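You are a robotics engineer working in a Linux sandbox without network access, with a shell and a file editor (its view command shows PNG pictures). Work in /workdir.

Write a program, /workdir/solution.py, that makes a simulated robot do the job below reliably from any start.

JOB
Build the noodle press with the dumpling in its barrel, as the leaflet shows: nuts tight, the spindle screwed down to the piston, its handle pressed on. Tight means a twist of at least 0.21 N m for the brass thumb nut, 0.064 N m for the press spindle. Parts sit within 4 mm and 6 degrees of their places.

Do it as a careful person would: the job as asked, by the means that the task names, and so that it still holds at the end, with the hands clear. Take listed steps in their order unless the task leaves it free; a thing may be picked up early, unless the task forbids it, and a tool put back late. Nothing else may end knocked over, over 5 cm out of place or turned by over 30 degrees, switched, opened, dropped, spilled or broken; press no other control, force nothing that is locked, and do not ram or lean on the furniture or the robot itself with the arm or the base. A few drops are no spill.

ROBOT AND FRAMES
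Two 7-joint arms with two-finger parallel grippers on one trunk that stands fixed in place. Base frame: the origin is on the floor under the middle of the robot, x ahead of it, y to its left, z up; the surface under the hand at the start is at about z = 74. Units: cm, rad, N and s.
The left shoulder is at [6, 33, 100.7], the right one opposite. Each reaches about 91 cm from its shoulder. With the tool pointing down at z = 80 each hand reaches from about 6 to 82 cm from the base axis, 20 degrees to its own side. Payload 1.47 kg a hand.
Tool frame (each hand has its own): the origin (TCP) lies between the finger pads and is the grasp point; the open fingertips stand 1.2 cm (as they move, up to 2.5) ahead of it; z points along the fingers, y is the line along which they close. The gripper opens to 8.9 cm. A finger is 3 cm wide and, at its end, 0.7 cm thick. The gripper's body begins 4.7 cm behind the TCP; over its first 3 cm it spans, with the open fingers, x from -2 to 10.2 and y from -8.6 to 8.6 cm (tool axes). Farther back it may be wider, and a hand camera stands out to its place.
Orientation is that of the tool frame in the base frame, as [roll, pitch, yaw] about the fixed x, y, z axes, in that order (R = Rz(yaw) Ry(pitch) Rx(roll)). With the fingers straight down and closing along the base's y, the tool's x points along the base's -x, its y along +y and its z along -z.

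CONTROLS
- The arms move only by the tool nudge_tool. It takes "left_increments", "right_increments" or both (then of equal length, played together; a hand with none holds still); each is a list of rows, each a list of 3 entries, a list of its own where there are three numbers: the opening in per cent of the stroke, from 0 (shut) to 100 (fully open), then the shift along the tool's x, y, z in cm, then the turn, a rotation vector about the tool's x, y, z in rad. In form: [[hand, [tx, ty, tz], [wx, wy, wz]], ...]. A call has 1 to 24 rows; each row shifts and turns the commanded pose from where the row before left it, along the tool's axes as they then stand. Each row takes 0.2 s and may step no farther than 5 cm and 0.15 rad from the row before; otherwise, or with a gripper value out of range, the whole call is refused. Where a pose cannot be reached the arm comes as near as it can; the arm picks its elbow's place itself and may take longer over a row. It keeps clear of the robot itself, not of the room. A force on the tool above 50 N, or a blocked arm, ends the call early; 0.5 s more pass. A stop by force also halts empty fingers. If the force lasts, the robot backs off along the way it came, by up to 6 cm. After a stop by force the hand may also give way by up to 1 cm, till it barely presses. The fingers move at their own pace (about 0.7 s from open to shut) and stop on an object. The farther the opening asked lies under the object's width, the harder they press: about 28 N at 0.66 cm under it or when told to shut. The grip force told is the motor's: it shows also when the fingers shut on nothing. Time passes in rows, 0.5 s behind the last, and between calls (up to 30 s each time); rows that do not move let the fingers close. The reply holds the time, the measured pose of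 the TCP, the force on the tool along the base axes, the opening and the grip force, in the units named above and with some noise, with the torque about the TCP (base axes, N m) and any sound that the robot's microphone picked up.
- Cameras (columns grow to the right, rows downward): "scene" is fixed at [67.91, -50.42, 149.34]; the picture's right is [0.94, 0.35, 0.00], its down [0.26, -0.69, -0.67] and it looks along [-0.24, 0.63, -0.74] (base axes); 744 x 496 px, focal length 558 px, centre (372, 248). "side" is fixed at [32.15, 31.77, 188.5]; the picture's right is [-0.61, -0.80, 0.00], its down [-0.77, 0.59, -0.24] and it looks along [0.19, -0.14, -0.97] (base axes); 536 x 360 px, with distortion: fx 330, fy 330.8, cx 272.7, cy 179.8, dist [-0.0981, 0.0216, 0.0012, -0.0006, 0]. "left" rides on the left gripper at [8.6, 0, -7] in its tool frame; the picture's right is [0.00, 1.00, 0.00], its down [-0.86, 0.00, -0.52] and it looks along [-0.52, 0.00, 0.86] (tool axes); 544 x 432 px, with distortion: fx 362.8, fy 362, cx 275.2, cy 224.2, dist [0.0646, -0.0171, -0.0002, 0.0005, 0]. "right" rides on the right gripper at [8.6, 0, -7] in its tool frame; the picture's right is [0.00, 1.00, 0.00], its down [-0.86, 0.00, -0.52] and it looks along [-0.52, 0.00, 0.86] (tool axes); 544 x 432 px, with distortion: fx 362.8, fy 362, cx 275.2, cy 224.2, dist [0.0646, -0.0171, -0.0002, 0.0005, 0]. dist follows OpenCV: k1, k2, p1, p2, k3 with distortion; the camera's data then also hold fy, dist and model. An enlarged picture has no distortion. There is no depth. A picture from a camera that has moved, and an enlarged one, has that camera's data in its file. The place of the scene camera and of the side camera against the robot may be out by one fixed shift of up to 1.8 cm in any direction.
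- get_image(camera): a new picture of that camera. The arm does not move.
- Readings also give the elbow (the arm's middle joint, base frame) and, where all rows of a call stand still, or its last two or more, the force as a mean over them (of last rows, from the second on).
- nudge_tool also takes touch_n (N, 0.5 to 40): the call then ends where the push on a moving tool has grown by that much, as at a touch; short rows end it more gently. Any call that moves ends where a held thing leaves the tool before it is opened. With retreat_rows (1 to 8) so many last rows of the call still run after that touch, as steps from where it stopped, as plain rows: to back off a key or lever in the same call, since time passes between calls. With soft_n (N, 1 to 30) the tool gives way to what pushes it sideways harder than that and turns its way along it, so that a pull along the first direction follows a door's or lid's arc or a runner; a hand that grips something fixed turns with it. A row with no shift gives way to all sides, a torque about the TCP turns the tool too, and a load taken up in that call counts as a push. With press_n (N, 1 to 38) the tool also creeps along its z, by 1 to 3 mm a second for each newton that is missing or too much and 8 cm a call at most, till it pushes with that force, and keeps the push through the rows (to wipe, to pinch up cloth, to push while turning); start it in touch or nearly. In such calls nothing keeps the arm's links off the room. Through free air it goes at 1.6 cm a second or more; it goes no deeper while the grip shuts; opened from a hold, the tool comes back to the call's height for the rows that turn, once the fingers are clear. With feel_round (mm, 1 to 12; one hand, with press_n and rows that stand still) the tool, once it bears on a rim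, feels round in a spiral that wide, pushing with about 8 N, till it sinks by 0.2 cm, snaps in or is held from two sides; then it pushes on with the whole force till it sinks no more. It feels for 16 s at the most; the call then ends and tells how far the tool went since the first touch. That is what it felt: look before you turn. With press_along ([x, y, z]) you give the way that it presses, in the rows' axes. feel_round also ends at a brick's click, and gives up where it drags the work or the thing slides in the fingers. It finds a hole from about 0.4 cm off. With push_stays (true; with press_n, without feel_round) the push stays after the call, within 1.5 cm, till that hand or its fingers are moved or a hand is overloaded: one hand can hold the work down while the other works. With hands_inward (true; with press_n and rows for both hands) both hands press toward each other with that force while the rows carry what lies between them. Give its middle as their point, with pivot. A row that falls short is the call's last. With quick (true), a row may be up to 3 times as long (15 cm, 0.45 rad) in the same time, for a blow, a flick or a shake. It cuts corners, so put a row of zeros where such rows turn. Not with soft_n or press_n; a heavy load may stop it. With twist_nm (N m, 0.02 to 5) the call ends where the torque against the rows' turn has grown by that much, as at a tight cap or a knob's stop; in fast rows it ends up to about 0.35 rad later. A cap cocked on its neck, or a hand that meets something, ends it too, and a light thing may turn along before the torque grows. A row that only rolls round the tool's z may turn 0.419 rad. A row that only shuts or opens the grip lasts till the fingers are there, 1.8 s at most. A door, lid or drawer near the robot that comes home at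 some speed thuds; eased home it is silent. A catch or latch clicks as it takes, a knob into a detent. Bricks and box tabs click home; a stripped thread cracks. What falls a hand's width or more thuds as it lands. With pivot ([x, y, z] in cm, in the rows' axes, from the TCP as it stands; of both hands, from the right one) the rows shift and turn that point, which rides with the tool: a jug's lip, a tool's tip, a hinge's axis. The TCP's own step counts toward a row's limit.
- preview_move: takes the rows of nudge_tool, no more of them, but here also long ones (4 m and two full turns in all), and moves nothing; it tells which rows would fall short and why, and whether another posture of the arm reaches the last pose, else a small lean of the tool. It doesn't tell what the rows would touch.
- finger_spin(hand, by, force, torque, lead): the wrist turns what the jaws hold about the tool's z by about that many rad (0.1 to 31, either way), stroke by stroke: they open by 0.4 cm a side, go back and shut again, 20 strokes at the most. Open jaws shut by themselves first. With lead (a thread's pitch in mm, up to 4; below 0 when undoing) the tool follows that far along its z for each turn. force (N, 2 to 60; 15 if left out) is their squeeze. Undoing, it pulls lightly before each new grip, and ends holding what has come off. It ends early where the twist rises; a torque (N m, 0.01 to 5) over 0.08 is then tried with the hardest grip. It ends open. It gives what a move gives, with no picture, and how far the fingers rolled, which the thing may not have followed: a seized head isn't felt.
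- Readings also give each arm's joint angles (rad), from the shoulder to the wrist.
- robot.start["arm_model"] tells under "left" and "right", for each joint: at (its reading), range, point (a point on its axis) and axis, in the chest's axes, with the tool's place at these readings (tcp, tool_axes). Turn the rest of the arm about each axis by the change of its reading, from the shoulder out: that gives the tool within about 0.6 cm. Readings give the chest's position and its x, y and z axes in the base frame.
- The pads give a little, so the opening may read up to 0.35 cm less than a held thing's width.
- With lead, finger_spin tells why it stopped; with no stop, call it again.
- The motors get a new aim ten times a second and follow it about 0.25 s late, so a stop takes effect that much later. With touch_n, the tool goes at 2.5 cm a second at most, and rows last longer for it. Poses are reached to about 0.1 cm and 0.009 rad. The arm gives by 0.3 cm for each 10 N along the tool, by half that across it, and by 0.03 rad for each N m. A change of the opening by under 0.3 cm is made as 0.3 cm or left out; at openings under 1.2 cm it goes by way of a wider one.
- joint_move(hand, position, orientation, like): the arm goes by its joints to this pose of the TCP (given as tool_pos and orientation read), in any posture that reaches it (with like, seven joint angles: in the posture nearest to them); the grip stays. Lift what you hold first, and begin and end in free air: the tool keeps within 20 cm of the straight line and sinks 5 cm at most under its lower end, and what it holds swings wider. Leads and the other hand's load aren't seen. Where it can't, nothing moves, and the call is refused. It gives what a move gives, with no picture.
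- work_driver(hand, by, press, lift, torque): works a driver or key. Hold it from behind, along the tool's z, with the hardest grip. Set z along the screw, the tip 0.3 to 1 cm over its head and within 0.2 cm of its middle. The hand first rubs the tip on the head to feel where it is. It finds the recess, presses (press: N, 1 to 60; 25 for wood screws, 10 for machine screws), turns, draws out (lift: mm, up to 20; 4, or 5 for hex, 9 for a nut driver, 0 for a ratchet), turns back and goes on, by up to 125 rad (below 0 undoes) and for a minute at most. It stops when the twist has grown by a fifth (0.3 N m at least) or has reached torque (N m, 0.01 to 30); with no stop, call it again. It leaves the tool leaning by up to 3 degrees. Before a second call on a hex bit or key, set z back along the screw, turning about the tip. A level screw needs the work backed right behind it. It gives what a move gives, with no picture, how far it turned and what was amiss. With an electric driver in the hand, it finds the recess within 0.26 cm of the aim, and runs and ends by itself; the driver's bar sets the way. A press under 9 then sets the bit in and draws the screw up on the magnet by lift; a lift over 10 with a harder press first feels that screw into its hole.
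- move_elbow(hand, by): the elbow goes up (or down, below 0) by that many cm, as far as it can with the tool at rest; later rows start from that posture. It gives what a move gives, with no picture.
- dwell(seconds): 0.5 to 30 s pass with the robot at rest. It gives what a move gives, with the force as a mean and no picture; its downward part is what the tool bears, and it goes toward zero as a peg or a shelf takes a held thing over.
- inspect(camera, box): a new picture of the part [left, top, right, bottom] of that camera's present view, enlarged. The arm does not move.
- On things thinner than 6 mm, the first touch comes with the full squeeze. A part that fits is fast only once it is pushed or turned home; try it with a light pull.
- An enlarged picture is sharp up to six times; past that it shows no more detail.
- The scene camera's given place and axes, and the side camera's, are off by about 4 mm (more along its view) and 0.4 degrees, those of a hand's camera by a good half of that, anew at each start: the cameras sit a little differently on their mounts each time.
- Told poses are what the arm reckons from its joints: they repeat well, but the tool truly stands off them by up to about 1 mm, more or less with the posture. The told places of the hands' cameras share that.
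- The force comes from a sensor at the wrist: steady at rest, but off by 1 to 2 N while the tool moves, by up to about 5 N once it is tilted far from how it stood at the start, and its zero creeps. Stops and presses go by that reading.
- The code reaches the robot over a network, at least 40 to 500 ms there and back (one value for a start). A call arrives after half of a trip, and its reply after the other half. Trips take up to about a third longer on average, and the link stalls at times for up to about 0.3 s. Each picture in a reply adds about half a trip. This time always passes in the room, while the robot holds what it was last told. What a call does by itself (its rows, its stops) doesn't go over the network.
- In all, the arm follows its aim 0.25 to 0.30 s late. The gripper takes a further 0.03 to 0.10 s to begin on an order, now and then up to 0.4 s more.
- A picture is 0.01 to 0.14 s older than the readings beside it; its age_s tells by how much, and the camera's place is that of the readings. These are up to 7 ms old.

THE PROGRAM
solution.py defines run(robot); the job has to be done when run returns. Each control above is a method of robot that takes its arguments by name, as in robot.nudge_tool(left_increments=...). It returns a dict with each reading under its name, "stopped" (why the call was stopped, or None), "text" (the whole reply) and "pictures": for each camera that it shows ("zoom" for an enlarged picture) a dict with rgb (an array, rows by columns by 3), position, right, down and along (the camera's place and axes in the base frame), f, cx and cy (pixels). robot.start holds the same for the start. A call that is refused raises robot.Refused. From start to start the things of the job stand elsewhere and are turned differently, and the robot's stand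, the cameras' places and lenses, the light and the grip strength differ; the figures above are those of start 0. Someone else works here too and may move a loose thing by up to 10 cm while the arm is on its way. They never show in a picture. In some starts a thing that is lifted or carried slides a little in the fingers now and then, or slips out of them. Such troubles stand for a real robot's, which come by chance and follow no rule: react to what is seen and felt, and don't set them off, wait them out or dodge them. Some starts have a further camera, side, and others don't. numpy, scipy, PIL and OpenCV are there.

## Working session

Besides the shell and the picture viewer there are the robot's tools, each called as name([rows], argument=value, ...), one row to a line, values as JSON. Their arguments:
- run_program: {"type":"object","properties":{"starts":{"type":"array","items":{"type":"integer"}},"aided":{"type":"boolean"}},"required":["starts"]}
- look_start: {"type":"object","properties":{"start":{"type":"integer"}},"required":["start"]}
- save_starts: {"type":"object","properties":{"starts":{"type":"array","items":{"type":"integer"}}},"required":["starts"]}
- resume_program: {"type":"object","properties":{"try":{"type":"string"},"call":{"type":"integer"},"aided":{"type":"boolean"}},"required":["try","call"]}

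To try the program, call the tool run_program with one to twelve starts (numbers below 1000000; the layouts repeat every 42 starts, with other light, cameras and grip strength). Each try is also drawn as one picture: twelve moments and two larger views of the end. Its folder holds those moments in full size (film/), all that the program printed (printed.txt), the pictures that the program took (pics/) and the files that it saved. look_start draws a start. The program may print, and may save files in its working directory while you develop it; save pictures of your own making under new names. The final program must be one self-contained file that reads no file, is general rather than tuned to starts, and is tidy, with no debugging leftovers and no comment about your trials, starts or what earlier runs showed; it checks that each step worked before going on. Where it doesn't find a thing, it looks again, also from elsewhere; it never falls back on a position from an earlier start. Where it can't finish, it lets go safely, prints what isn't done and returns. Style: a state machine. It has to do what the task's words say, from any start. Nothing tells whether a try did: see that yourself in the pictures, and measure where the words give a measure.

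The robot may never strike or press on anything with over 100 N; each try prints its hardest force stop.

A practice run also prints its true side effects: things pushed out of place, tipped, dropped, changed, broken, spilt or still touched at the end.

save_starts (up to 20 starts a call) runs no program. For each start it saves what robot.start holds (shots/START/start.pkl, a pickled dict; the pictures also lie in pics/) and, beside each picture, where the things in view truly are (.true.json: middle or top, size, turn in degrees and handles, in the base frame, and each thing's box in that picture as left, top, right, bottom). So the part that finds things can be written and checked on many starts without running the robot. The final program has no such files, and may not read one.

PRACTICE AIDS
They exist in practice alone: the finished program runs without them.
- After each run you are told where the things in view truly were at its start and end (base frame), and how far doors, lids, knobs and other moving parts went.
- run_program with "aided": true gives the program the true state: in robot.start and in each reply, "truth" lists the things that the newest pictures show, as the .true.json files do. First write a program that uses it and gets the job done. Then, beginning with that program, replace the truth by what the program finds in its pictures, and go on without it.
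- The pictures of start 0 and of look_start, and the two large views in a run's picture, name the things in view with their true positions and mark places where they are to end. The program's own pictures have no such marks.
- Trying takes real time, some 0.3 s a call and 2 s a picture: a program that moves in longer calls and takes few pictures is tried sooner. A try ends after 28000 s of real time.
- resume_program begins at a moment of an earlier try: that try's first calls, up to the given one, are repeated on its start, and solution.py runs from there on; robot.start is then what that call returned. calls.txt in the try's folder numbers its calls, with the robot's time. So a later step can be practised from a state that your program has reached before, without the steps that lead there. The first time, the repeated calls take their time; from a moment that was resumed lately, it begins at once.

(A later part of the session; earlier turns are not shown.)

```bash
cd /workdir; sed -n 420,660p src/f_job.py
```

```text
    def check(self):
        part, scene, legs = self.part, self.scene, self.scene.built("leg")
        crown = part.skin[part.shape.skin[:, 2] > part.shape.height - 0.1] + 0.1 * UP
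        views = [self.arm.look(), *self.inspect_press(np.r_[crown, *[[leg.top + UP] * 4 for leg in legs]])]
        if not self.see_press(views):
            return State.FIND_PRESS
        for body in legs[::-1] if part.kind == "leg" else [part]:
            if not self.is_in_place(body, views):
                self.part = body
                scene.press.remove(body)
                scene.loose.append(body)
                raise Trouble("it is not in its place")
        if self.step.thread:
            return State.SCREW
        return State.PRESS if part.kind == "handle" and not self.is_snapped() else self.done()

    def done(self):
        self.todo.pop(0)
        self.failed = []
        return State.CHOOSE

    # ------------------------------------------------------------------------ making it fast

    def screw(self):
        part, step, thread = self.part, self.step, self.step.thread
        seat, home = self.scene.press[0].pose.p[2] + np.array([step.seat, thread.home])
        start = part.pose + (seat - part.pose.p[2]) * UP
        arm, run = plan_strokes(self.arms, step, start, self.scene.obstacles(part))
        arm.grip(step.opening)
        self.travel(arm, run[0].near(part.pose))
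        if not self.see_press([arm.look()]):
            return State.FIND_PRESS
        self.come_in(run[0])
        turned, seated, tight = 0.0, False, False
        while not tight:
            if turned > 70:
                raise Trouble("it does not get tight")
            idle = arm.reading("ft_torque")[2]
            arm.grip(0)
            self.check_hold()
            before = arm.turn(arm.pose)
            if seated:
                seated, tight = False, self.withstands(idle + thread.tight + 0.07)
            else:   # pads that slide over a seated part's knurl do not always stop the stroke
                stopped = self.stroke(run, part.pose.p[2] - home < 1.2 * thread.pitch)
                seated = stopped or arm.reading("ft_torque")[2] > idle + 0.06 or part.pose.p[2] <= home
            angle = before - arm.turn(arm.pose)
            turned += angle
            part.pose.p[2] = max(home, part.pose.p[2] - angle * thread.pitch / (2 * math.pi))
            if not tight:
                arm.grip(step.opening)
                self.swing_back(run)
        if part.pose.p[2] - home > 0.4 * (seat - home):
            raise Trouble("it jams before it is down")
        self.arm.let_go(self.step)
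        part.pose.p[2] = home
        return self.done()

    def stroke(self, run, slowly):
        """Turns the held part clockwise as far as the wrist goes; tells whether the twist stopped it."""
        arm, thread, span = self.arm, self.step.thread, rad(15) * (len(run) - 1)
        sink, twist = -(0.1 + span * thread.pitch / (4 * math.pi)) * UP, thread.tight + 0.13
        if run[0].lean:
            poses = [self.part.pose @ grasp.pose + sink for grasp in run]
            return arm.follow([pose for a, b in zip([arm.pose, *poses], poses) for pose in arm.between(a, b)],
                              twist_nm=twist)
        count = math.ceil(span / (0.13 if slowly else 0.3))
        arm.nudge([(sink @ arm.pose.R, STILL)])
        return arm.nudge([(STILL, span / count * UP)] * count, twist_nm=twist)

    def withstands(self, twist):
        """Turns the held part on by small steps; tells whether the twist, read at rest, gets that high."""
        arm, axis = self.arm, upright(self.part.pose.p)
        step = arm.pose.inverse() @ axis @ upright(yaw=-0.1) @ axis.inverse() @ arm.pose
        for _ in range(9):
            arm.nudge([(step.p, rotvec(step.R))])
            if arm.reading("ft_torque")[2] >= twist:
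                return True
        return False

    def swing_back(self, run):
        """Brings the open fingers back to the start of a stroke."""
        arm, poses = self.arm, [self.part.pose @ grasp.pose for grasp in reversed(run)]
        if run[0].lean:
            arm.move(*[pose for pose in poses[:-1] if arm.turn(pose) > arm.turn(arm.pose)], poses[-1])
        else:
            angle = arm.turn(poses[-1]) - arm.turn(arm.pose)
            count = max(1, math.ceil(angle / 0.4))
            arm.nudge([(STILL, -angle / count * UP)] * count)
            arm.follow([poses[-1]])

    def press(self):
        """Presses on the handle's hub with the shut fingers until it snaps on."""
        arm, tools = self.arm, [self.part.pose @ grasp.pose for grasp in grasps(self.step, (0, 10, -10, 20, -20))]
        tools = [Pose(self.part.top + 1.5 * UP - fingertip(0) * tool.R[:, 2], tool.R) for tool in tools]
        arm.grip(0)
        self.travel(arm, next((tool for tool, slack in zip(tools, arm.slack(tools)) if slack > 0), tools[0]))
        if arm.creep(-2.3 * UP, 6, 0.1):
            for force in (22, 30, 38):
                if not self.is_snapped():
                    arm.press_down(force, [arm.pose] * 12)
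        arm.move(arm.pose + 4 * UP)
        arm.grip(self.step.opening)
        if not self.is_snapped():
            raise Trouble("it does not snap on")
        return State.CHECK

    # ----------------------------------------------------------------------------- trouble

    def recover(self):
        arm, part, step, scene = self.arm, self.part, self.step, self.scene
        if len(self.failed) > 3:
            self.relieve()
        over = arm.load and norm((part.pose.p - scene.place(step).p)[:2]) < 1.5
        if arm.load and self.is_held():
            if over and self.gap() < step.entry + 3:
                arm.move(arm.pose + (step.entry + 3.5 - self.gap()) * UP, step=0.8)
            if len(self.failed) > PATIENCE:
                return State.GIVE_UP
            if not step.probes and self.failed.count(self.plan) > 1:
                self.plan = Plan(arm, self.plan.take, self.plan.take, self.origin)
            return State.PUT_DOWN if self.plan.spot else State.GAUGE if step.probes and over else State.ALIGN
        if over:
            return State.RELEASE
        if arm.load:
            arm.load, part.pose = None, upright([*part.pose.p[:2], TRAY], part.pose.yaw)
        if clearance(scene.obstacles(), arm.pose, arm.width) < SAFE:
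            self.arm.let_go(self.step)
        if len(self.failed) > PATIENCE:
            return State.GIVE_UP
        return State.CHECK if part in scene.press else State.SEARCH

    def search(self):
        """Looks closely at one hint after another, until the lost part shows clearly."""
        best = (LIKELY, None)
        for spot in self.hints():
            best = max([best, *self.sightings(self.look_closely(spot), spot, 3)], key=first)
            if best[0] > CLEAR:
                break
        if not best[1]:
            raise Trouble("it is nowhere to be seen")
        self.part.pose = best[1].pose
        return State.CHOOSE

    def searcher(self, spot):
        """The arm that is nearest to a spot, with its fingers out of the picture."""
        arm = min(self.free_arms, key=lambda arm: norm(spot - arm.shoulder))
        arm.grip(STROKE)
        return arm

    def hints(self):
        """Spots where the lost part may be: round where it was last, then round the trays and the press."""
        part, scene, tried = self.part, self.scene, []
        for pose, span in [(part.pose, 16), *((each.pose, 26) for each in scene.trays + scene.press[:1])]:
            centre = np.array([*pose.p[:2], TRAY])
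            views = self.look_round(self.searcher(centre), centre, [(70, 10, 42), (-70, 10, 42), (0, 30, 40)])
            found = sorted(self.sightings(views, centre, span), key=first, reverse=True)
            spots = [body.middle for score, body in found if score > FAINT]
            if part.kind == "nut":
                spots[:0] = brassy_spots(views, centre, span, [body for body in scene.bodies if body is not part])
            fresh = (spot for spot in spots if all(norm(spot - other) > 2.5 for other in tried))
            for spot in itertools.islice(fresh, 3):
                tried.append(spot)
                yield spot

    def look_closely(self, spot):
        """Views of a spot from two sides, from as near as the part's size and the things round it allow."""
        arm, shape, views = self.searcher(spot), self.part.shape, []
        near, aims = 15 + max(2 * shape.radius, shape.height), spot + [polar(1, angle, 0.5) for angle in range(6)]
        for side in (1, -1):
            stations = itertools.product((0, 6, 14), (0, 15, 30, -15), (50, 20, 90, 130))
            tools = [arm.viewpoint(spot, side * turn, lean, near + more) for more, lean, turn in stations]
            views += self.look_from(arm, lookout(arm, tools, aims, self.scene))
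        return views

    def sightings(self, views, centre, span):
        """Where the lost part may be round centre, standing, lying, propped up or stuck: (likeness, body)."""
        part, scene, found = self.part, self.scene, []
        scene.loose.remove(part)
        for rest in (upright(yaw=part.pose.yaw), *(part.shape.resting(rad(tilt)) for tilt in self.step.falls)):
            for flat, body in search(views, part.kind, rest, centre, (span, span), scene.floor, 5, scene.bodies):
                askew = Body(part.kind, body.pose)
                propped = follow_leaning(views, askew, scene.bodies) and follow_leaning(views, askew, scene.bodies)
                doubt = 0.05 * body.is_toppled + (propped > flat) * np.clip(scene.sunk(askew) - 0.1, 0, 0.2)
                score, body = max((flat, body), (propped - 0.05, askew), key=first)
                if scene.is_free(body, -0.5 if score > 0.6 else -0.1):
                    found.append((score - doubt, body))
        stuck = Body(part.kind, part.pose)
        if (score := follow_leaning(views, stuck, scene.bodies)) > CLEAR:
            found.append((score, stuck))
        scene.loose.append(part)
        return found

    def find_press(self):
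        scene = self.scene
        views = self.look_round(self.arm, scene.press[0].pose.p, [(0, 20, 48), (60, 10, 48), (-60, 10, 48)])
        for step, count in ((0.8, 15), (0.4, 3)):
            self.see_press(views, step, count)
        raise Trouble("the press has been moved" if self.see_press(views) else "the press is nowhere to be seen")

    def gauge(self):
        arm, step, place = self.arm, self.step, self.scene.place(self.step)
        arm.hold = self.plan.take.pose.inverse()
        points, spots = self.scene.obstacles(arm.load), [place @ Pose(probe) for probe in step.probes]
        spot = max(spots, key=lambda spot: clearance(points, self.plan.tool(spot), arm.width))
        self.travel(arm, self.plan.tool(spot) + (step.entry + 3.5) * UP)
        if not arm.creep(-(step.entry + 4) * UP, 5, 0.12):
            raise Trouble("its lower end meets nothing")
        self.check_hold()
        arm.load.pose = arm.load.pose + (spot.p[2] - arm.load.pose.p[2]) * UP
        arm.take(arm.load)
        arm.move(arm.pose + (step.entry + 3.5) * UP)
        return State.ALIGN

    # ----------------------------------------------------------------------------- the end

    def finish(self):
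        print("The noodle press is built.")
        for arm in self.arms:
            self.park(arm)
        return State.END

    def give_up(self):
        print("Not done:", ", ".join(step.kind for step in self.todo))
        self.relieve()
        arm = self.arm
        if arm and arm.load:
            with contextlib.suppress(Trouble):
                self.travel(arm, self.origin @ arm.hold.inverse() + 4.5 * UP)
            arm.creep((TABLE - 0.5 - arm.load.pose.p[2]) * UP, 5, 0.2)
            self.arm.let_go(self.step)
        for arm in self.arms:
            self.park(arm)
        return State.END


def run(robot):
    Job(robot).run()
```

```bash
cd /workdir; cat src/e_plan.py; cat src/d_arm.py
```

```text
# ---------------------------------------------------------------------------- planning

SAFE = 2.2   # the gap that a travelling hand keeps to everything
IN_HOLDERS = ("leg", "spindle")


class Scene:
    """What is known to stand on the table."""

    def __init__(self):
        self.trays = []
        self.loose = []     # parts that are still to be built in
        self.press = []     # the foot, and the parts on it in their order
        self.holders = []
        self.hands = []     # the one that holds the last leg, while it does

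    @property
    def bodies(self):
        return self.loose + self.press + self.holders + self.hands

    def built(self, kind):
        return [body for body in self.press if body.kind == kind]

    def depth(self, points):
        """How far inside a tray points lie."""
        return np.max([tray.depth(points) for tray in self.trays], 0)

    def floor(self, places):
        """The height at which a part comes to lie that falls on places; not a number on the leaflet."""
        on_leaflet = np.max([tray.pose.local(places)[:, 0] - tray.half[0] for tray in self.trays], 0) > 1.5
        on_foot = norm((places - self.press[0].pose.p)[:, :2], axis=1) < 9
        heights = [TRAY, TABLE + STEPS["dish"].seat, np.nan]
        return np.select([self.depth(places) > 0, on_foot, on_leaflet], heights, TABLE)

    def sunk(self, body):
        """How far a body seems to reach into the trays or the table."""
        return (np.where(self.depth(body.skin) > 1, TRAY, TABLE) - body.skin[:, 2]).max()

    def is_free(self, body, gap):
        """Whether a body keeps that gap to all else that is known; below zero they may touch."""
        others = self.loose + self.press + ([] if body.kind in STANDS else self.holders)
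        return all(norm(a.middle - b.middle) > 1 and a.shape.distance(a.pose.local(b.skin)).min() > gap
                   for other in others if other is not body
                   and norm(other.middle - body.middle) < 25 for a, b in ((body, other), (other, body)))

    def obstacles(self, *but):
        """Points on all but some bodies, on the trays' rims, and on the leaflet that leans behind them."""
        points = [body.skin for body in self.bodies if body not in but]
        for tray in self.trays:
            sheet = grid((15, 0), (15, 40), 2.0, 0).reshape(-1, 3)
            sheet = np.c_[tray.half[0] + 2.5 + 0.45 * sheet[:, 0], sheet[:, 1], TABLE + sheet[:, 0]]
            points += [tray.rim, tray.pose(sheet)]
        return np.concatenate(points or [np.zeros((1, 3))])

    def guides(self, step):
        """The bodies that the step's next part goes on or in."""
        guides, number = self.built(step.guide), len(self.built(step.kind))
        return guides[number:number + 1] if len(guides) == step.count else guides

    def place(self, step):
        """Where the step's next part is let go."""
        foot, guides = self.press[0].pose, self.guides(step)
        middle, yaw = np.mean([guide.top for guide in guides], 0), foot.yaw
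        if step.kind == "leg":
            taken = [round(heading(foot.local(leg.pose.p)) / THIRD) % 3 for leg in self.built("leg")]
            socket = min({0, 1, 2}.difference(taken))
            middle, yaw = foot(CORNERS[socket]), yaw + socket * THIRD
        elif len(guides) == 3:
            yaw += np.mean([wrap(heading(leg.top - middle) - yaw, THIRD) for leg in guides])
        return upright([*middle[:2], foot.p[2] + step.seat], yaw)

    def aims(self, step):
        """The points of the guides that the step's next part meets first."""
        points = np.concatenate([guide.skin for guide in self.guides(step)])
        gaps = SHAPES[step.kind].distance((self.place(step) + step.entry * UP).local(points))
        return points[gaps < gaps.min() + 0.5] + 0.1 * UP

    def spots(self, part):
        """Free places on the trays where a part can be put down, nearest to the press first."""
        places = np.concatenate([tray.pose(grid((0, 0), tray.half - part.shape.radius - 2, 2.5, TRAY).reshape(-1, 3))
                                 for tray in self.trays])
        for body in self.bodies:
            if body is not part:
                places = places[norm((places - body.middle)[:, :2], axis=1) > body.shape.radius + part.shape.radius + 3]
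        return sorted(places, key=lambda place: norm(place - self.press[0].pose.p))


def clearance(points, tool, width):
    """The gap between a hand and the nearest of some points, up to 3 cm."""
    boxes, local = hand_boxes(width), tool.local(points)
    local = local[((local > boxes.min((0, 1)) - 3) & (local < boxes.max((0, 1)) + 3)).all(1)]
    outside = np.maximum(boxes[:, 0, None] - local, local - boxes[:, 1, None])
    return norm(np.maximum(outside, 0), axis=-1).min(initial=3.0)


def lowest(tool, width):
    """The height of a hand's lowest corner."""
    boxes = hand_boxes(width)
    return tool.p[2] + (boxes * tool.R[2]).min(1).sum(1).min()


def room(arm, points, tool):
    """The gap round a hand and its load at a tool pose, up to 3 cm."""
    gaps = [clearance(points, tool, arm.width), lowest(tool, arm.width) - TRAY]
    if arm.load:
        shape, pose = arm.load.shape, tool @ arm.hold + -STEPS[arm.load.kind].sag * UP
        local = pose.local(points)
        local = local[((local > shape.skin.min(0) - 3) & (local < shape.skin.max(0) + 3)).all(1)]
        gaps += [shape.distance(local).min(initial=3.0), pose(shape.skin)[:, 2].min() - TRAY]
    return min(gaps)


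def lookout(arm, tools, aims, scene):
    """The tool pose from which a hand sees the most of some points, the earlier ones preferred."""
    points, others = scene.obstacles(arm.load), [body for body in scene.press if body is not arm.load]
    best = (-math.inf, None)
    for k, (tool, slack) in enumerate(zip(tools, arm.slack(tools))):
        if slack > 0 and room(arm, points, tool) > SAFE:
            load = [Body(arm.load.kind, tool @ arm.hold)] if arm.load else []
            worth = visible(aims, arm.last_view.at(tool), others + load).mean() - 0.2 * k / len(tools)
            best = max(best, (worth, tool), key=first)
    return best[1]


def route(arm, goal, scene):
    """Poses that take an arm and its load up, across and down to goal, clear of everything."""
    start, gap = arm.pose, functools.partial(room, arm, scene.obstacles(arm.load))

    @functools.cache
    def passable(a, b, margin):
        poses = [a, *arm.between(a, b, 1.8 * margin)]
        if norm((a.p - b.p)[:2]) < 1 and norm(rotvec(a.R.T @ b.R)) < 0.1:
            margin = min(gap(a), gap(b), margin) - 0.4
        return all(gap(pose) >= margin for pose in poses) and (arm.slack(poses[1:]) > -0.15).all()

    rises = (0, 2, 5, 9, 13, 18, 24)
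    line = arm.between(start, goal, 1.0)
    middle = line[len(line) // 2]
    inward = polar(1, arm.azimuth(middle.p) + math.pi)
    vias = [[middle + pull * inward + (z - middle.p[2]) * UP] for pull in (0, 10, 20) for z in (96, 102, 107, 113)]
    ways = [[up, *via, over, goal] for up, via, over in itertools.product(
        [start + rise * UP for rise in rises], [[], *vias], [goal + rise * UP for rise in rises])]
    ways.sort(key=lambda way: norm(np.diff([pose.p for pose in [start, *way]], axis=0), axis=1).sum())
    for margin, way in itertools.product((SAFE, SAFE / 2), ways):
        if all(passable(a, b, margin) for a, b in zip([start, *way], way)):
            return way
    raise NoWay(f"the {arm.hand} hand finds no free way")


@dataclass
class Grasp:
    """A tool pose in a part's frame. Grasps of one family hold the part alike."""
    pose: Pose
    lean: float
    facing: float
    family: tuple
    back: float     # how far along its axis the hand comes in

    def near(self, pose):
        """The tool pose before the hand comes in on a part in that pose."""
        return pose @ self.pose @ Pose(-self.back * UP)


def grasps(step, leans):
    """The ways to hold a step's part."""
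    shape, reach = SHAPES[step.kind], fingertip(step.width)
    period = 90 if step.kind == "leg" else round(math.degrees(shape.period)) or 15
    facings = range(0, 360, 3 if step is LAST_LEG else 15)
    facings = {"plate": range(30, 360, 60), "handle": (90, 270)}.get(step.kind, facings)
    inset = min(1.5, step.overlap / 2)
    for lean, facing in itertools.product(leans, facings):
        R = tool_axes(rad(facing), rad(lean))
        pads = (step.tips - inset * R[2, 2] + 1.5 * abs(R[2, 0])) * UP
        if step.kind == "plate":
            pads = pads + polar(3.93, rad(facing + (90 if facing % 120 == 90 else -90)))
        elif step.kind == "dish":
            R = tool_axes(rad(facing), roll=-math.copysign(DISH_WALL, lean))
            pads = polar(4.26, heading(-R[:, 2]), step.tips) - inset * R[:, 2]
        yield Grasp(Pose(pads - (reach - inset) * R[:, 2], R), lean, rad(facing), (lean, facing % period), step.back)


def side_grasps(step, lying, turn):
    """The ways to hold a part that lies in that pose, such that the hand can tip it up by turn degrees."""
    for facing, lean, aside in itertools.product((0, 180), range(-35, 56, 10), (0, 0.6, -0.6, 1.25, -1.25)):
        R = tool_axes(rad(facing), rad(lean))
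        pads = lying((step.tips + step.overlap / 2) * UP) + aside * R[:, 0]
        depth = min(step.overlap / 2, (pads[2] - 1.5 * abs(R[2, 0]) - 0.2) / -R[2, 2])
        if depth > 0.2 and -35 <= lean + (-turn if facing else turn) <= 55:
            tool = Pose(pads + (depth - fingertip(step.width)) * R[:, 2], R)
            cost = abs(lean) / 60 + 0.4 * abs(aside) + 2 * max(0.5 - depth, 0)
            yield cost, Grasp(lying.inverse() @ tool, lean, 0.0, (facing, lean), step.back)


def efforts(arm, step, tools, points, above):
    """How hard it is for an arm to come in to tool poses and to rise that far; infinite where it cannot."""
    ways, costs = [[tool, tool @ Pose(-step.back * UP), tool + above * UP] for tool in tools], []
    for (tool, near, _), slack in zip(ways, arm.slack(sum(ways, [])).reshape(-1, 3).min(1)):
        gap = min(clearance(points, each, step.opening) for each in (tool, near)) if slack > 0 else 0
        cost = (3 * max(0.5 - slack, 0) + 2 * max(1.2 - gap, 0) - 0.2 * gap
                + 0.15 * abs(arm.turn(tool)) + 0.01 * norm(tool.p - arm.shoulder))
        costs.append(cost if gap > 0.15 else math.inf)
    return np.array(costs)


def easiest(arm, step, pose, points, above, hands):
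    """For each family, the arm's easiest (cost, grasp) on a part in a pose, also when that far above it."""
    options, best = list(grasps(step, step.leans)), {}
    tools = [pose @ grasp.pose for grasp in options]
    for grasp, tool, cost in zip(options, tools, efforts(arm, step, tools, points, above)):
        cost += abs(grasp.lean) / 30
        cost += sum(3 - clearance(hand.skin, tool + (step.entry - 3) * UP, step.opening) for hand in hands)
        if step is LAST_LEG and arm.side * arm.turn(tool) > 0:
            continue    # a level hand keeps to its own side, which leaves the press free for the other
        if cost < best.get(grasp.family, (math.inf,))[0]:
            best[grasp.family] = (cost, grasp)
    return best


@dataclass(eq=False)
class Plan:
    """An arm takes a part with one grasp, so that it has the other where it lets go."""
    arm: Arm
    take: Grasp
    put: Grasp
    spot: Pose = None   # where the part is put down; None: it goes on the press

    def tool(self, place):
        """The tool pose that brings the held part to a place."""
        return place @ upright(yaw=self.put.facing - self.take.facing) @ self.arm.hold.inverse()


def bad_luck(failed, arm, family):
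    """The cost of trying again what has failed."""
    return 0.4 * sum(plan.arm is arm and plan.take.family == family for plan in failed)


def plan_for(arms, step, part, scene, failed):
    """The easiest way to get a part to the press, by way of a free spot if no arm reaches both."""
    def pairs(takes, puts):
        return [(takes[arm][family][0] + puts[arm][family][0] + bad_luck(failed, arm, family),
                 arm, takes[arm][family][1], puts[arm][family][1])
                for arm in takes for family in takes[arm].keys() & puts[arm].keys()]

    def options(pose, above):
        return {arm: easiest(arm, step, pose, points, above, scene.hands) for arm in arms}

    points, place = scene.obstacles(part, *scene.built("barrel")), scene.place(step)
    over = max(body.top[2] for body in scene.press) + SAFE - place.p[2] if step.kind != "leg" else 6
    takes, puts = options(part.pose, 6 + step.sag), options(place, over + step.sag)
    if direct := pairs(takes, puts):
        return Plan(*min(direct, key=first)[1:])
    for spot in scene.spots(part)[:40:2] if step.kind not in IN_HOLDERS else ():
        spot = upright(spot, part.pose.yaw)
        there = options(spot, 6)
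        if pairs(there, puts) and (relays := pairs(takes, there)):
            return Plan(*min(relays, key=first)[1:], spot)
    raise Trouble(f"no hand can bring the {step.kind} to the press")


def plan_righting(arms, step, part, scene, failed):
    """The easiest way to put a toppled part down so that it falls upright, else to lay it handier.

    One that is upside down is first laid on its side.
    """
    tilt, places, around = part.pose.tilt, scene.spots(part), np.arange(12) * math.pi / 6
    lying, (tip, spins) = part.shape.resting(tilt), (90, around) if tilt > 2.8 else (70, [0.0])
    part.pose = Pose(part.pose.p, rot(heading(part.pose.R[:, 2]) * UP) @ lying.R)
    stands = [upright(place, yaw) for place in places[::len(places) // 16 + 1] for yaw in around]
    here, there = scene.obstacles(), scene.obstacles(part)
    handy = min(side_grasps(step, lying, tip), key=first)[1]
    for turn in (tip, 0) if stands else ():
        spots, options = [stand @ part.shape.resting(tilt - rad(turn)) for stand in stands], []
        for arm, (cost, put) in itertools.product(arms, side_grasps(step, lying, turn)):
            takes = [replace(put, pose=upright(yaw=spin) @ put.pose, facing=spin) for spin in spins]
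            taking = efforts(arm, step, [part.pose @ take.pose for take in takes], here, 6)
            cost += max(TRAY - lowest(spots[0] @ put.pose, step.width), 0) + bad_luck(failed, arm, put.family)
            options.append((cost + taking.min(), arm, takes[taking.argmin()], put))
        for _, arm, take, put in sorted((each for each in options if each[0] < math.inf), key=first)[:8]:
            putting = sum(efforts(arm, step, [spot @ grasp.pose for spot in spots], there, 6)
                          for grasp in ([put] if turn else [put, handy]))
            if putting.min() < math.inf:
                return Plan(arm, take, put, spots[putting.argmin()])
    raise Trouble(f"no hand can stand the {step.kind} up again")


def plan_strokes(arms, step, pose, points):
    """The arm that turns a threaded part the farthest in a stroke, and its grasps from start to end."""
    for lean in (0, 5, 10, 15, 20):
        runs = []
        for arm in arms:
            options = sorted(grasps(step, [lean]), key=lambda grasp: -arm.turn(pose @ grasp.pose))
            tools = [pose @ grasp.pose for grasp in options]
            slacks = np.minimum(arm.slack(tools), arm.slack([grasp.near(pose) for grasp in options]))
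            usable = [slack > 0 and clearance(points, tool, step.opening) > 0.5 for slack, tool in zip(slacks, tools)]
            runs += [(arm, [grasp for _, grasp in run])
                     for good, run in itertools.groupby(zip(usable, options), first) if good]
        arm, run = max(runs, key=lambda each: len(each[1]), default=(None, []))
        if len(run) > 5:
            return arm, run
    raise Trouble(f"no hand can turn the {step.kind}")


# -------------------------------------------------------------------------------- arms

STROKE = 8.89   # the fingers' widest opening
STILL = [0.0, 0.0, 0.0]


class Trouble(Exception):
    """Something did not go as planned."""


class NoWay(Trouble):
    """A hand cannot get to a pose without coming too near to something."""


class Link:
    """The robot, its latest readings and the sounds that it has heard."""

    def __init__(self, robot):
        self.robot, self.reply, self.heard = robot, robot.start, set()

    def call(self, control, **arguments):
        try:
            reply = getattr(self.robot, control)(**arguments)
        except self.robot.Refused as refusal:
            raise Trouble(f"{control} was refused: {refusal}") from refusal
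        for sounds in re.findall(r"heard: (.*)", reply["text"]):
            self.heard.update(re.findall(r"\w+", sounds))
        self.reply = {**self.reply, "stopped": None, **reply}
        return self.reply


class Arm:
    """One arm with its hand, its camera and the part that it holds."""

    def __init__(self, link, hand):
        self.link, self.hand, self.side = link, hand, 1 if hand == "left" else -1
        start = link.robot.start
        chest, model = Pose(start["chest position"], np.array(start["chest axes"]).T), start["arm_model"][hand]
        self.zero, self.pivots = np.array(model["at"]), chest(model["point"])
        self.axes = np.array(model["axis"]) @ chest.R.T / norm(model["axis"], axis=1, keepdims=True)
        self.tool = chest @ Pose(model["tcp"], np.array(model["tool_axes"]).T)
        self.shoulder = self.pivots[0]
        self.parking = Pose([*(self.shoulder + polar(46, self.side * 0.6))[:2], 110], tool_axes(self.side * 0.6))
        self.mount = np.zeros(6)    # the correction of the camera's pose
        self.asked = STROKE
        self.load = None            # the held Body
        self.hold = None            # and its pose in the tool frame
        self.last_view = self.view()

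    def reading(self, name):
        return self.link.reply[f"{self.hand}_{name}"]

    @property
    def pose(self):
        return Pose(self.reading("tool_pos"), Rotation.from_euler("xyz", self.reading("orientation")).as_matrix())

    @property
    def width(self):
        return self.reading("width")

    def azimuth(self, point):
        return heading(point - self.shoulder)

    def turn(self, pose):
        """The side that the camera is on, from straight away from the shoulder."""
        return wrap(Pose(R=pose.R * [1, -1, -1]).yaw - self.azimuth(pose.p))

    def joints(self, poses):
        """Joint angles with the elbow up for tool poses; not a number where there are none."""
        p, R = np.array([pose.p for pose in poses]), np.array([pose.R for pose in poses])
        q = np.array([[-self.side * self.azimuth(pose.p), 0.2, 0, 1.8, 0, 1.2, self.side * self.turn(pose)]
                      for pose in poses])
        for _ in range(16):
            turned, shift, lines = np.tile(np.eye(3), (len(q), 1, 1)), np.zeros((len(q), 3)), []
            for pivot, axis, angles in zip(self.pivots, self.axes, (q - self.zero).T):
                pivot, axis = turned @ pivot + shift, turned @ axis
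                spin = rot(axis * angles[:, None])
                turned, shift = spin @ turned, np.einsum("nij,nj->ni", spin, shift - pivot) + pivot
                lines.append((pivot, axis))
            reached = turned @ self.tool.p + shift
            error = np.c_[(p - reached) / 30, rotvec(R @ (turned @ self.tool.R).transpose(0, 2, 1))]
            solved = norm(error, axis=1) < 0.004
            if solved.all():
                break
            rates = np.stack([np.c_[np.cross(axis, reached - pivot) / 30, axis] for pivot, axis in lines], 1)
            rates[:, 2] = 0
            change = np.linalg.solve(rates @ rates.transpose(0, 2, 1) + 3e-4 * np.eye(7), rates @ error[..., None])
            q += change[..., 0] / np.maximum(1, np.abs(change).max(1) / 0.4)
        return np.where(solved[:, None], q, np.nan)

    def slack(self, poses):
        """How far the joints stay from awkward angles at tool poses; below zero where they do not."""
        q = self.joints(poses).T
        slacks = [q[3] - 0.62, np.maximum(1.5, 2 * q[5] + 0.3) - np.abs(q[4]), q[5] - 0.2, 2.75 - np.abs(q[6])]
        return np.nan_to_num(np.min(slacks, 0), nan=-1)

    def between(self, a, b, step=4.0):
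        """Poses from a to b, a row apart, turning the way round that the wrist can."""
        yaw = self.turn(b) - self.turn(a) + wrap(self.azimuth(b.p) - self.azimuth(a.p))
        rest = rotvec(a.R.T @ rot(-yaw * UP) @ b.R)
        count = max(1, math.ceil(max(norm(b.p - a.p) / step, (abs(yaw) + norm(rest)) / 0.14)))
        return [Pose(a.p + t * (b.p - a.p), rot(t * yaw * UP) @ a.R @ rot(t * rest))
                for t in np.arange(1, count + 1) / count]

    def call(self, control, **arguments):
        """Works a control, keeps track of the load, and tells whether the call was cut short."""
        reply = self.link.call(control, **arguments)
        if self.load:
            self.load.pose = self.pose @ self.hold
        return bool(reply["stopped"])

    def nudge(self, steps, **options):
        """Plays (shift, turn) steps; tells whether they were cut short."""
        rows = [[100 * self.asked / STROKE, list(map(float, shift)), list(map(float, turn))] for shift, turn in steps]
        return any(self.call("nudge_tool", **{f"{self.hand}_increments": rows[k:k + 24]}, **options)
                   for k in range(0, len(rows), 24))

    def follow(self, poses, **options):
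        steps = [a.inverse() @ b for a, b in zip([self.pose, *poses], poses)]
        return self.nudge([(step.p, rotvec(step.R)) for step in steps], **options)

    def move(self, *goals, step=4.0, **options):
        """Goes through the goals in straight lines, and makes sure that it got there."""
        stops = [self.pose, *goals]
        stopped = self.follow([pose for a, b in zip(stops, goals) for pose in self.between(a, b, step)], **options)
        for _ in range(2):
            miss = self.pose.inverse() @ goals[-1]
            if norm(miss.p) < 0.25 and norm(rotvec(miss.R)) < 0.02:
                return
            if stopped or norm(miss.p) > 4:
                break
            stopped = self.follow(self.between(self.pose, goals[-1], 1.0))
        if stopped or norm(miss.p) > 1:
            raise Trouble(f"the {self.hand} hand fell short: {self.link.reply['stopped']}")

    def creep(self, shift, touch, step):
        """Shifts the hand until it meets a force; tells whether it did."""
        return self.follow(self.between(self.pose, self.pose + shift, step), touch_n=touch)

    def press_down(self, force, poses):
        """Keeps pushing downward with a force while it goes through some poses."""
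        self.follow(poses, press_n=force, press_along=(-UP @ self.pose.R).tolist())

    def swung(self, angle):
        """The tool pose that turns the load by an angle where it stands."""
        axis = upright(self.load.pose.p)
        return axis @ upright(yaw=angle) @ axis.inverse() @ self.pose

    def grip(self, width):
        self.asked = min(max(float(width), 0.0), STROKE)
        self.nudge([(STILL, STILL)])

    def take(self, body):
        self.load, self.hold = body, self.pose.inverse() @ body.pose

    def let_go(self, step):
        """Opens the fingers and draws them back along their axis."""
        self.load, self.asked = None, step.opening
        self.nudge([(STILL, STILL)] * 2 + [(-step.back / 4 * UP, STILL)] * 4)

    def unwind(self):
        """Goes to the parking place by the joints, which brings the elbow up."""
        self.move(self.pose + max(0, self.parking.p[2] - self.pose.p[2]) * UP)
        self.call("joint_move", hand=self.hand, position=self.parking.p.tolist(),
                  orientation=Rotation.from_matrix(self.parking.R).as_euler("xyz").tolist(),
                  like=self.joints([self.parking])[0].tolist())

    def view(self):
        """The view in the latest reply."""
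        return View(self.link.reply["pictures"][self.hand], self.pose, self.width, self.mount)

    def look(self):
        self.call("get_image", camera=self.hand)
        self.last_view = self.view()
        return self.last_view

    def viewpoint(self, target, turn, lean, distance):
        """The tool pose from which the camera looks at target."""
        R = tool_axes(self.azimuth(target) + rad(turn), rad(lean))
        return Pose(target - R @ (CAMERA + distance * SIGHT), R)
```

```bash
cd /workdir; cat src/b_parts.py; cat /tmp/q3.py; cat tools/ed.py; cat tools/lg.sh
```

```text
# ------------------------------------------------------------------------------- parts

TABLE = 74.0        # height of the table's top
TRAY = 74.4         # height of the trays' floors
RIM = 75.4          # height of the trays' rims
LEG_CIRCLE = 7.2    # from the press's axis to its legs
DISH_WALL = 0.64    # how far from its axis the fingers lie on the dish's wall
CORNERS = [polar(LEG_CIRCLE, k * THIRD) for k in range(3)]


def tube(radius, z0, z1, **rest):
    return Prism([(z0, radius), (z1, radius)], **rest)


def square(side):
    return [polar(side / math.sqrt(2), (k + 0.5) * math.pi / 2) for k in range(4)]


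def fingertip(width):
    """How far the fingertips stand ahead of the TCP at an opening."""
    return math.sqrt(5.5 ** 2 - (width / 2 - 0.9) ** 2) - 3.0


def hand_boxes(width):
    """The hand as boxes in the tool frame, [lowest corner, highest corner]; fingers first."""
    end, half = fingertip(width), width / 2
    knuckle = min(half + 5.3, 0.27 * width + 6.2)
    finger = [[(-1.5, half, end - 1), (1.5, half + 0.7, end)],
              [(-1.5, half, end - 4.2), (1.5, half + 1.5, end - 1)],
              [(-1.2, half + 0.3, end - 6), (1.2, half + 2.8, end - 3.0)],
              [(-0.7, half + 1, end - 10), (0.7, knuckle, end - 5.5)]]
    mirrored = [[(lo[0], -hi[1], lo[2]), (hi[0], -lo[1], hi[2])] for lo, hi in finger]
    return np.array(finger + mirrored + [
        [(-2.6, -5.1, -8), (2.6, 5.1, -4.7)], [(-3.6, -5.1, -16), (3.6, 5.1, -8)],
        [(-5.5, -1.6, -12), (-3.2, 1.6, -8.4)], [(-5, -5, -30), (5, 5, -16)],
        [(3.6, -0.5, -13), (7.1, 0.5, -10)], [(7.1, -0.5, -12), (8.5, 0.5, -9)],
        [(7.6, -1.2, -10), (11, 1.2, -6.7)]], float)


SHAPES = {
    "foot": Shape(
        Prism([(0, 9.8), (1.0, 9.8), (1.4, 9.3)]), tube(4.8, 1.4, 1.7), tube(4.42, 1.6, 1.7, hole=True),
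        *[tube(1.4, 1.4, 3.2, corners=[c]) for c in CORNERS],
        *[tube(0, 0.5, 3.2, corners=square(1.02), pose=upright(c, heading(c)), hole=True) for c in CORNERS],
        period=THIRD),
    "dish": Shape(Prism([(0, 4.2), (1.7, 5.2)]), Prism([(0.25, 4.0), (1.7, 5.05)], hole=True)),
    "leg": Shape(
        tube(0, 0, 1.7, corners=square(1.0)), tube(0.83, 1.7, 7.68), Prism([(7.68, 0.39), (19.9, 0.39)])),
    "plate": Shape(
        tube(1.6, 0, 0.8, corners=CORNERS), tube(3.07, 0, 0.8, hole=True),
        *[tube(0.44, 0, 0.8, corners=[c], hole=True) for c in CORNERS], period=THIRD),
    "cup": Shape(tube(3.01, 0, 2.38), tube(3.49, 0.8, 1.0), tube(2.74, 0.42, 2.38, hole=True)),
    "barrel": Shape(tube(2.68, 0, 6.18), tube(2.39, 0, 6.18, hole=True)),
    "dumpling": Shape(
        Prism([(0, 1.3), (0.1, 1.7), (0.4, 2.0), (0.8, 2.1), (2.6, 2.1), (3.0, 2.0), (3.3, 1.7), (3.4, 1.3)]),
        smooth=True),
    "piston": Shape(tube(2.3, 0, 1.2), tube(0.79, 1.2, 5.15)),
    "sleeve": Shape(tube(0.79, 0, 9.48), tube(0.44, 0, 9.48, hole=True)),
    "yoke": Shape(
        *[tube(1.25, 0, 0.8, corners=[(0, 0, 0), c]) for c in CORNERS], tube(1.68, 0, 1.95),
        tube(0.7, 0, 1.95, hole=True), *[tube(0.44, 0, 0.8, corners=[c], hole=True) for c in CORNERS],
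        period=THIRD),
    "nut": Shape(tube(0.75, 0, 0.42), tube(1.35, 0.42, 1.38), tube(0.44, 0, 1.38, hole=True)),
    "spindle": Shape(tube(0.65, 0, 6.05), tube(1.46, 6.05, 7.25), tube(0.49, 7.25, 8.5)),
    "handle": Shape(
        tube(1.08, 0, 2.47),
        *[tube(radius, start, end, pose=Pose(1.75 * UP, rot([side * math.pi / 2, 0, 0])))
          for side in (-1, 1) for radius, start, end in ((0.37, 0.5, 3.1), (0.78, 3.0, 7.5))],
        period=math.pi),
    "holder": Shape(tube(1.3, 0, 2.0)),
    "pin": Shape(tube(0.4, 0, 2.0)),
    "hand": Shape(*[tube(0, z0, z1, corners=[(x0, y0), (x1, y0), (x1, y1), (x0, y1)])
                    for (x0, y0, z0), (x1, y1, z1) in hand_boxes(0.8)]),
}
STANDS = {"leg": "holder", "spindle": "holder", "sleeve": "pin"}    # what keeps the slim parts upright on the tray


@dataclass(eq=False)
class Body:
    """A part and where it is believed to be."""
    kind: str
    pose: Pose

    @property
    def shape(self):
        return SHAPES[self.kind]

    @property
    def middle(self):
        return self.pose(self.shape.middle)

    @property
    def top(self):
        return self.pose(self.shape.height * UP)

    @property
    def skin(self):
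        return self.pose(self.shape.skin)

    @property
    def is_toppled(self):
        return self.pose.tilt > 0.8


@dataclass
class Thread:
    home: float     # height of the part's underside above the table when it is tight
    pitch: float
    tight: float    # the least twist that it has to take


@dataclass
class Step:
    """One picture of the leaflet."""
    kind: str
    guide: str              # the part that it goes on or in
    seat: float             # height of its underside above the table where it is let go
    entry: float            # how far it slides along its guide on the way there
    width: float            # between the pads
    opening: float          # of the fingers as they come and go
    tips: float             # height of the lowest fingertip above its underside
    leans: tuple = (0,)     # of the hand that holds it, in degrees
    pushes: tuple = (8, 8)  # the forces that seat it, tried in turn; none: it is left to slide in
    squeeze: float = 0.0    # the opening asked as the fingers close
    count: int = 1
    thread: Thread = None
    probes: tuple = ()      # flat spots beside its place, on which its lower end can be felt
    falls: tuple = ()       # the tilts, in degrees, at which it may lie after a fall

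    @property
    def overlap(self):
        """How far the fingers reach down the part, and so how far it can slide in them."""
        return SHAPES[self.kind].height - self.tips

    @property
    def back(self):
        """How far along its axis the hand comes in on the part."""
        return self.overlap + 2.5

    @property
    def sag(self):
        """The extra room that is kept under a slim part, which may have slid unseen."""
        return 2.0 if self.kind in STANDS else 0.0


LEAFLET = [
    Step("dish", "foot", 1.4, 0.6, 0.5, 1.6, 1.06, (1, -1), pushes=(4, 4)),
    Step("leg", "foot", 1.5, 1.7, 0.8, 5.5, 13.7, (0, 15, 30, 40), pushes=(4, 4, 14), count=3,
         probes=((0, 3, -0.1), (0, -3, -0.1))),
    Step("plate", "leg", 9.2, 12.2, 2.54, 3.5, 0.15),
    Step("cup", "plate", 9.2, 0.8, 6.04, 7.8, 1.15, (0, 15, -15), falls=(109, 180)),
    Step("barrel", "cup", 9.6, 2.0, 5.35, 7.3, 3.2, (0, 15, -15, 30)),
    Step("dumpling", "barrel", 14.2, 1.6, 4.2, 5.8, 1.8, (0, 15, -15, 30), pushes=(), squeeze=3.72,
         falls=(90,)),
    Step("piston", "barrel", 13.0, 2.8, 1.6, 3.5, 3.1, (0, 15, -15, 25), pushes=(3, 3), falls=(111,)),
    Step("sleeve", "leg", 10.0, 11.4, 1.58, 3.5, 5.3, (0, 15, 30, 40), count=3),
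    Step("yoke", "leg", 19.5, 1.9, 3.38, 5.0, 0.95, (0, 8, -8)),
    Step("nut", "leg", 21.04, 0.4, 2.77, 4.4, 0.3, (0, 10, -10, 20), pushes=(4, 4), count=3,
         thread=Thread(20.3, 0.125, 0.21), falls=(90, 180)),
    Step("spindle", "yoke", 20.35, 1.15, 2.89, 4.6, 4.1, (0, 15, 30, 40), pushes=(4, 4),
         thread=Thread(18.2, 0.35, 0.064), probes=[polar(3.2, k * THIRD, -0.05) for k in range(3)]),
    Step("handle", "spindle", 25.5, 1.2, 2.2, 4.0, 0.9, (0, 10, -10, 20, -20), pushes=(19, 19)),
]
STEPS = {step.kind: step for step in LEAFLET}
# Three loose legs can rattle each other out of their sockets. So the last one is taken from the side,
# with its top free, and is held until the other hand has the plate round all three.
LAST_LEG = replace(STEPS["leg"], tips=11.3, leans=(75,))
from hold42 import *
for n in map(int,sys.argv[1:]):
    link,arms,sc=setup(n); L,R=arms
    for a in arms: put(a,a.parking)
    for k in ('dish','leg','leg'): build(sc,k)
    leg=[b for b in sc.loose if b.kind=='leg'][0]; plate=[b for b in sc.loose if b.kind=='plate'][0]
    place=sc.place(LAST_LEG); pl=plan_for([R],LAST_LEG,leg,sc,[]); build(sc,'leg'); sc.hands=[Body('hand',place@pl.put.pose)]
    st=STEPS['plate']; pp=plan_for([L],st,plate,sc,[]); put(L,plate.pose@pp.take.pose,st.width); L.take(plate)
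    L.last_view.width=2.5
    hover=pp.tool(sc.place(st))+(st.entry+3.5)*UP; pts=sc.obstacles(plate)
    print(n,'facing',pp.put.facing*57.3)
    for z in (0,3,6):
      for x in (0,-3,-6):
        row=''
        for y in (-12,-9,-6,-3,0,3,6,9,12):
            tool=hover+(hover.R@[x,y,0]*[1,1,0]+z*UP); v=L.last_view.at(tool); load=[Body('plate',tool@L.hold)]
            ok=L.slack([tool])[0]>0 and room(L,pts,tool)>SAFE
            O=sc.press+sc.hands+load
            tops=visible(sc.aims(st),v,O).mean(); e=len(outline([sc.press[0]],v,O)[0]); l=len(outline(sc.built('leg'),v,O)[0])
            row+=f"{'' if ok else 'X':>2}{tops:.1f}/{e:3d}/{l:3d} "
        print(f"z{z} x{x:2d}",row)
s=path=None
def edit(p):
    global s,path
    if path: save()
    path='/workdir/src/'+p; s=open(path).read()
def save(): open(path,'w').write(s)
def rep(a,b):
    global s
    assert s.count(a)==1,(s.count(a),a)
    s=s.replace(a,b)
def between(a,b,new):
    global s
    assert s.count(a)==1,(s.count(a),a)
    i=s.index(a); j=s.index(b,i); s=s[:i]+new+s[j:]
#!/bin/bash
# lg.sh RUN FROMCALL TOCALL
awk -v a=${2:-0} -v b=${3:-99999} '/^   #[0-9]+/{n=substr($1,2)+0} n>=a&&n<=b' /workdir/runs/$1/log.txt | sed -e "s/; the commanded pose now lies on the row's line, as far along as the tool got//" -e 's/the force on the tool changed by as much as was asked/TOUCH/' -e 's/; the commanded pose is now the measured one//' -e 's/  */ /g' -e 's/\[ /[/g' -e 's/ \]/]/g' -e 's/(\(left\|right\) hand)//' -e "s/'//g"| grep -v "get_i"
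```

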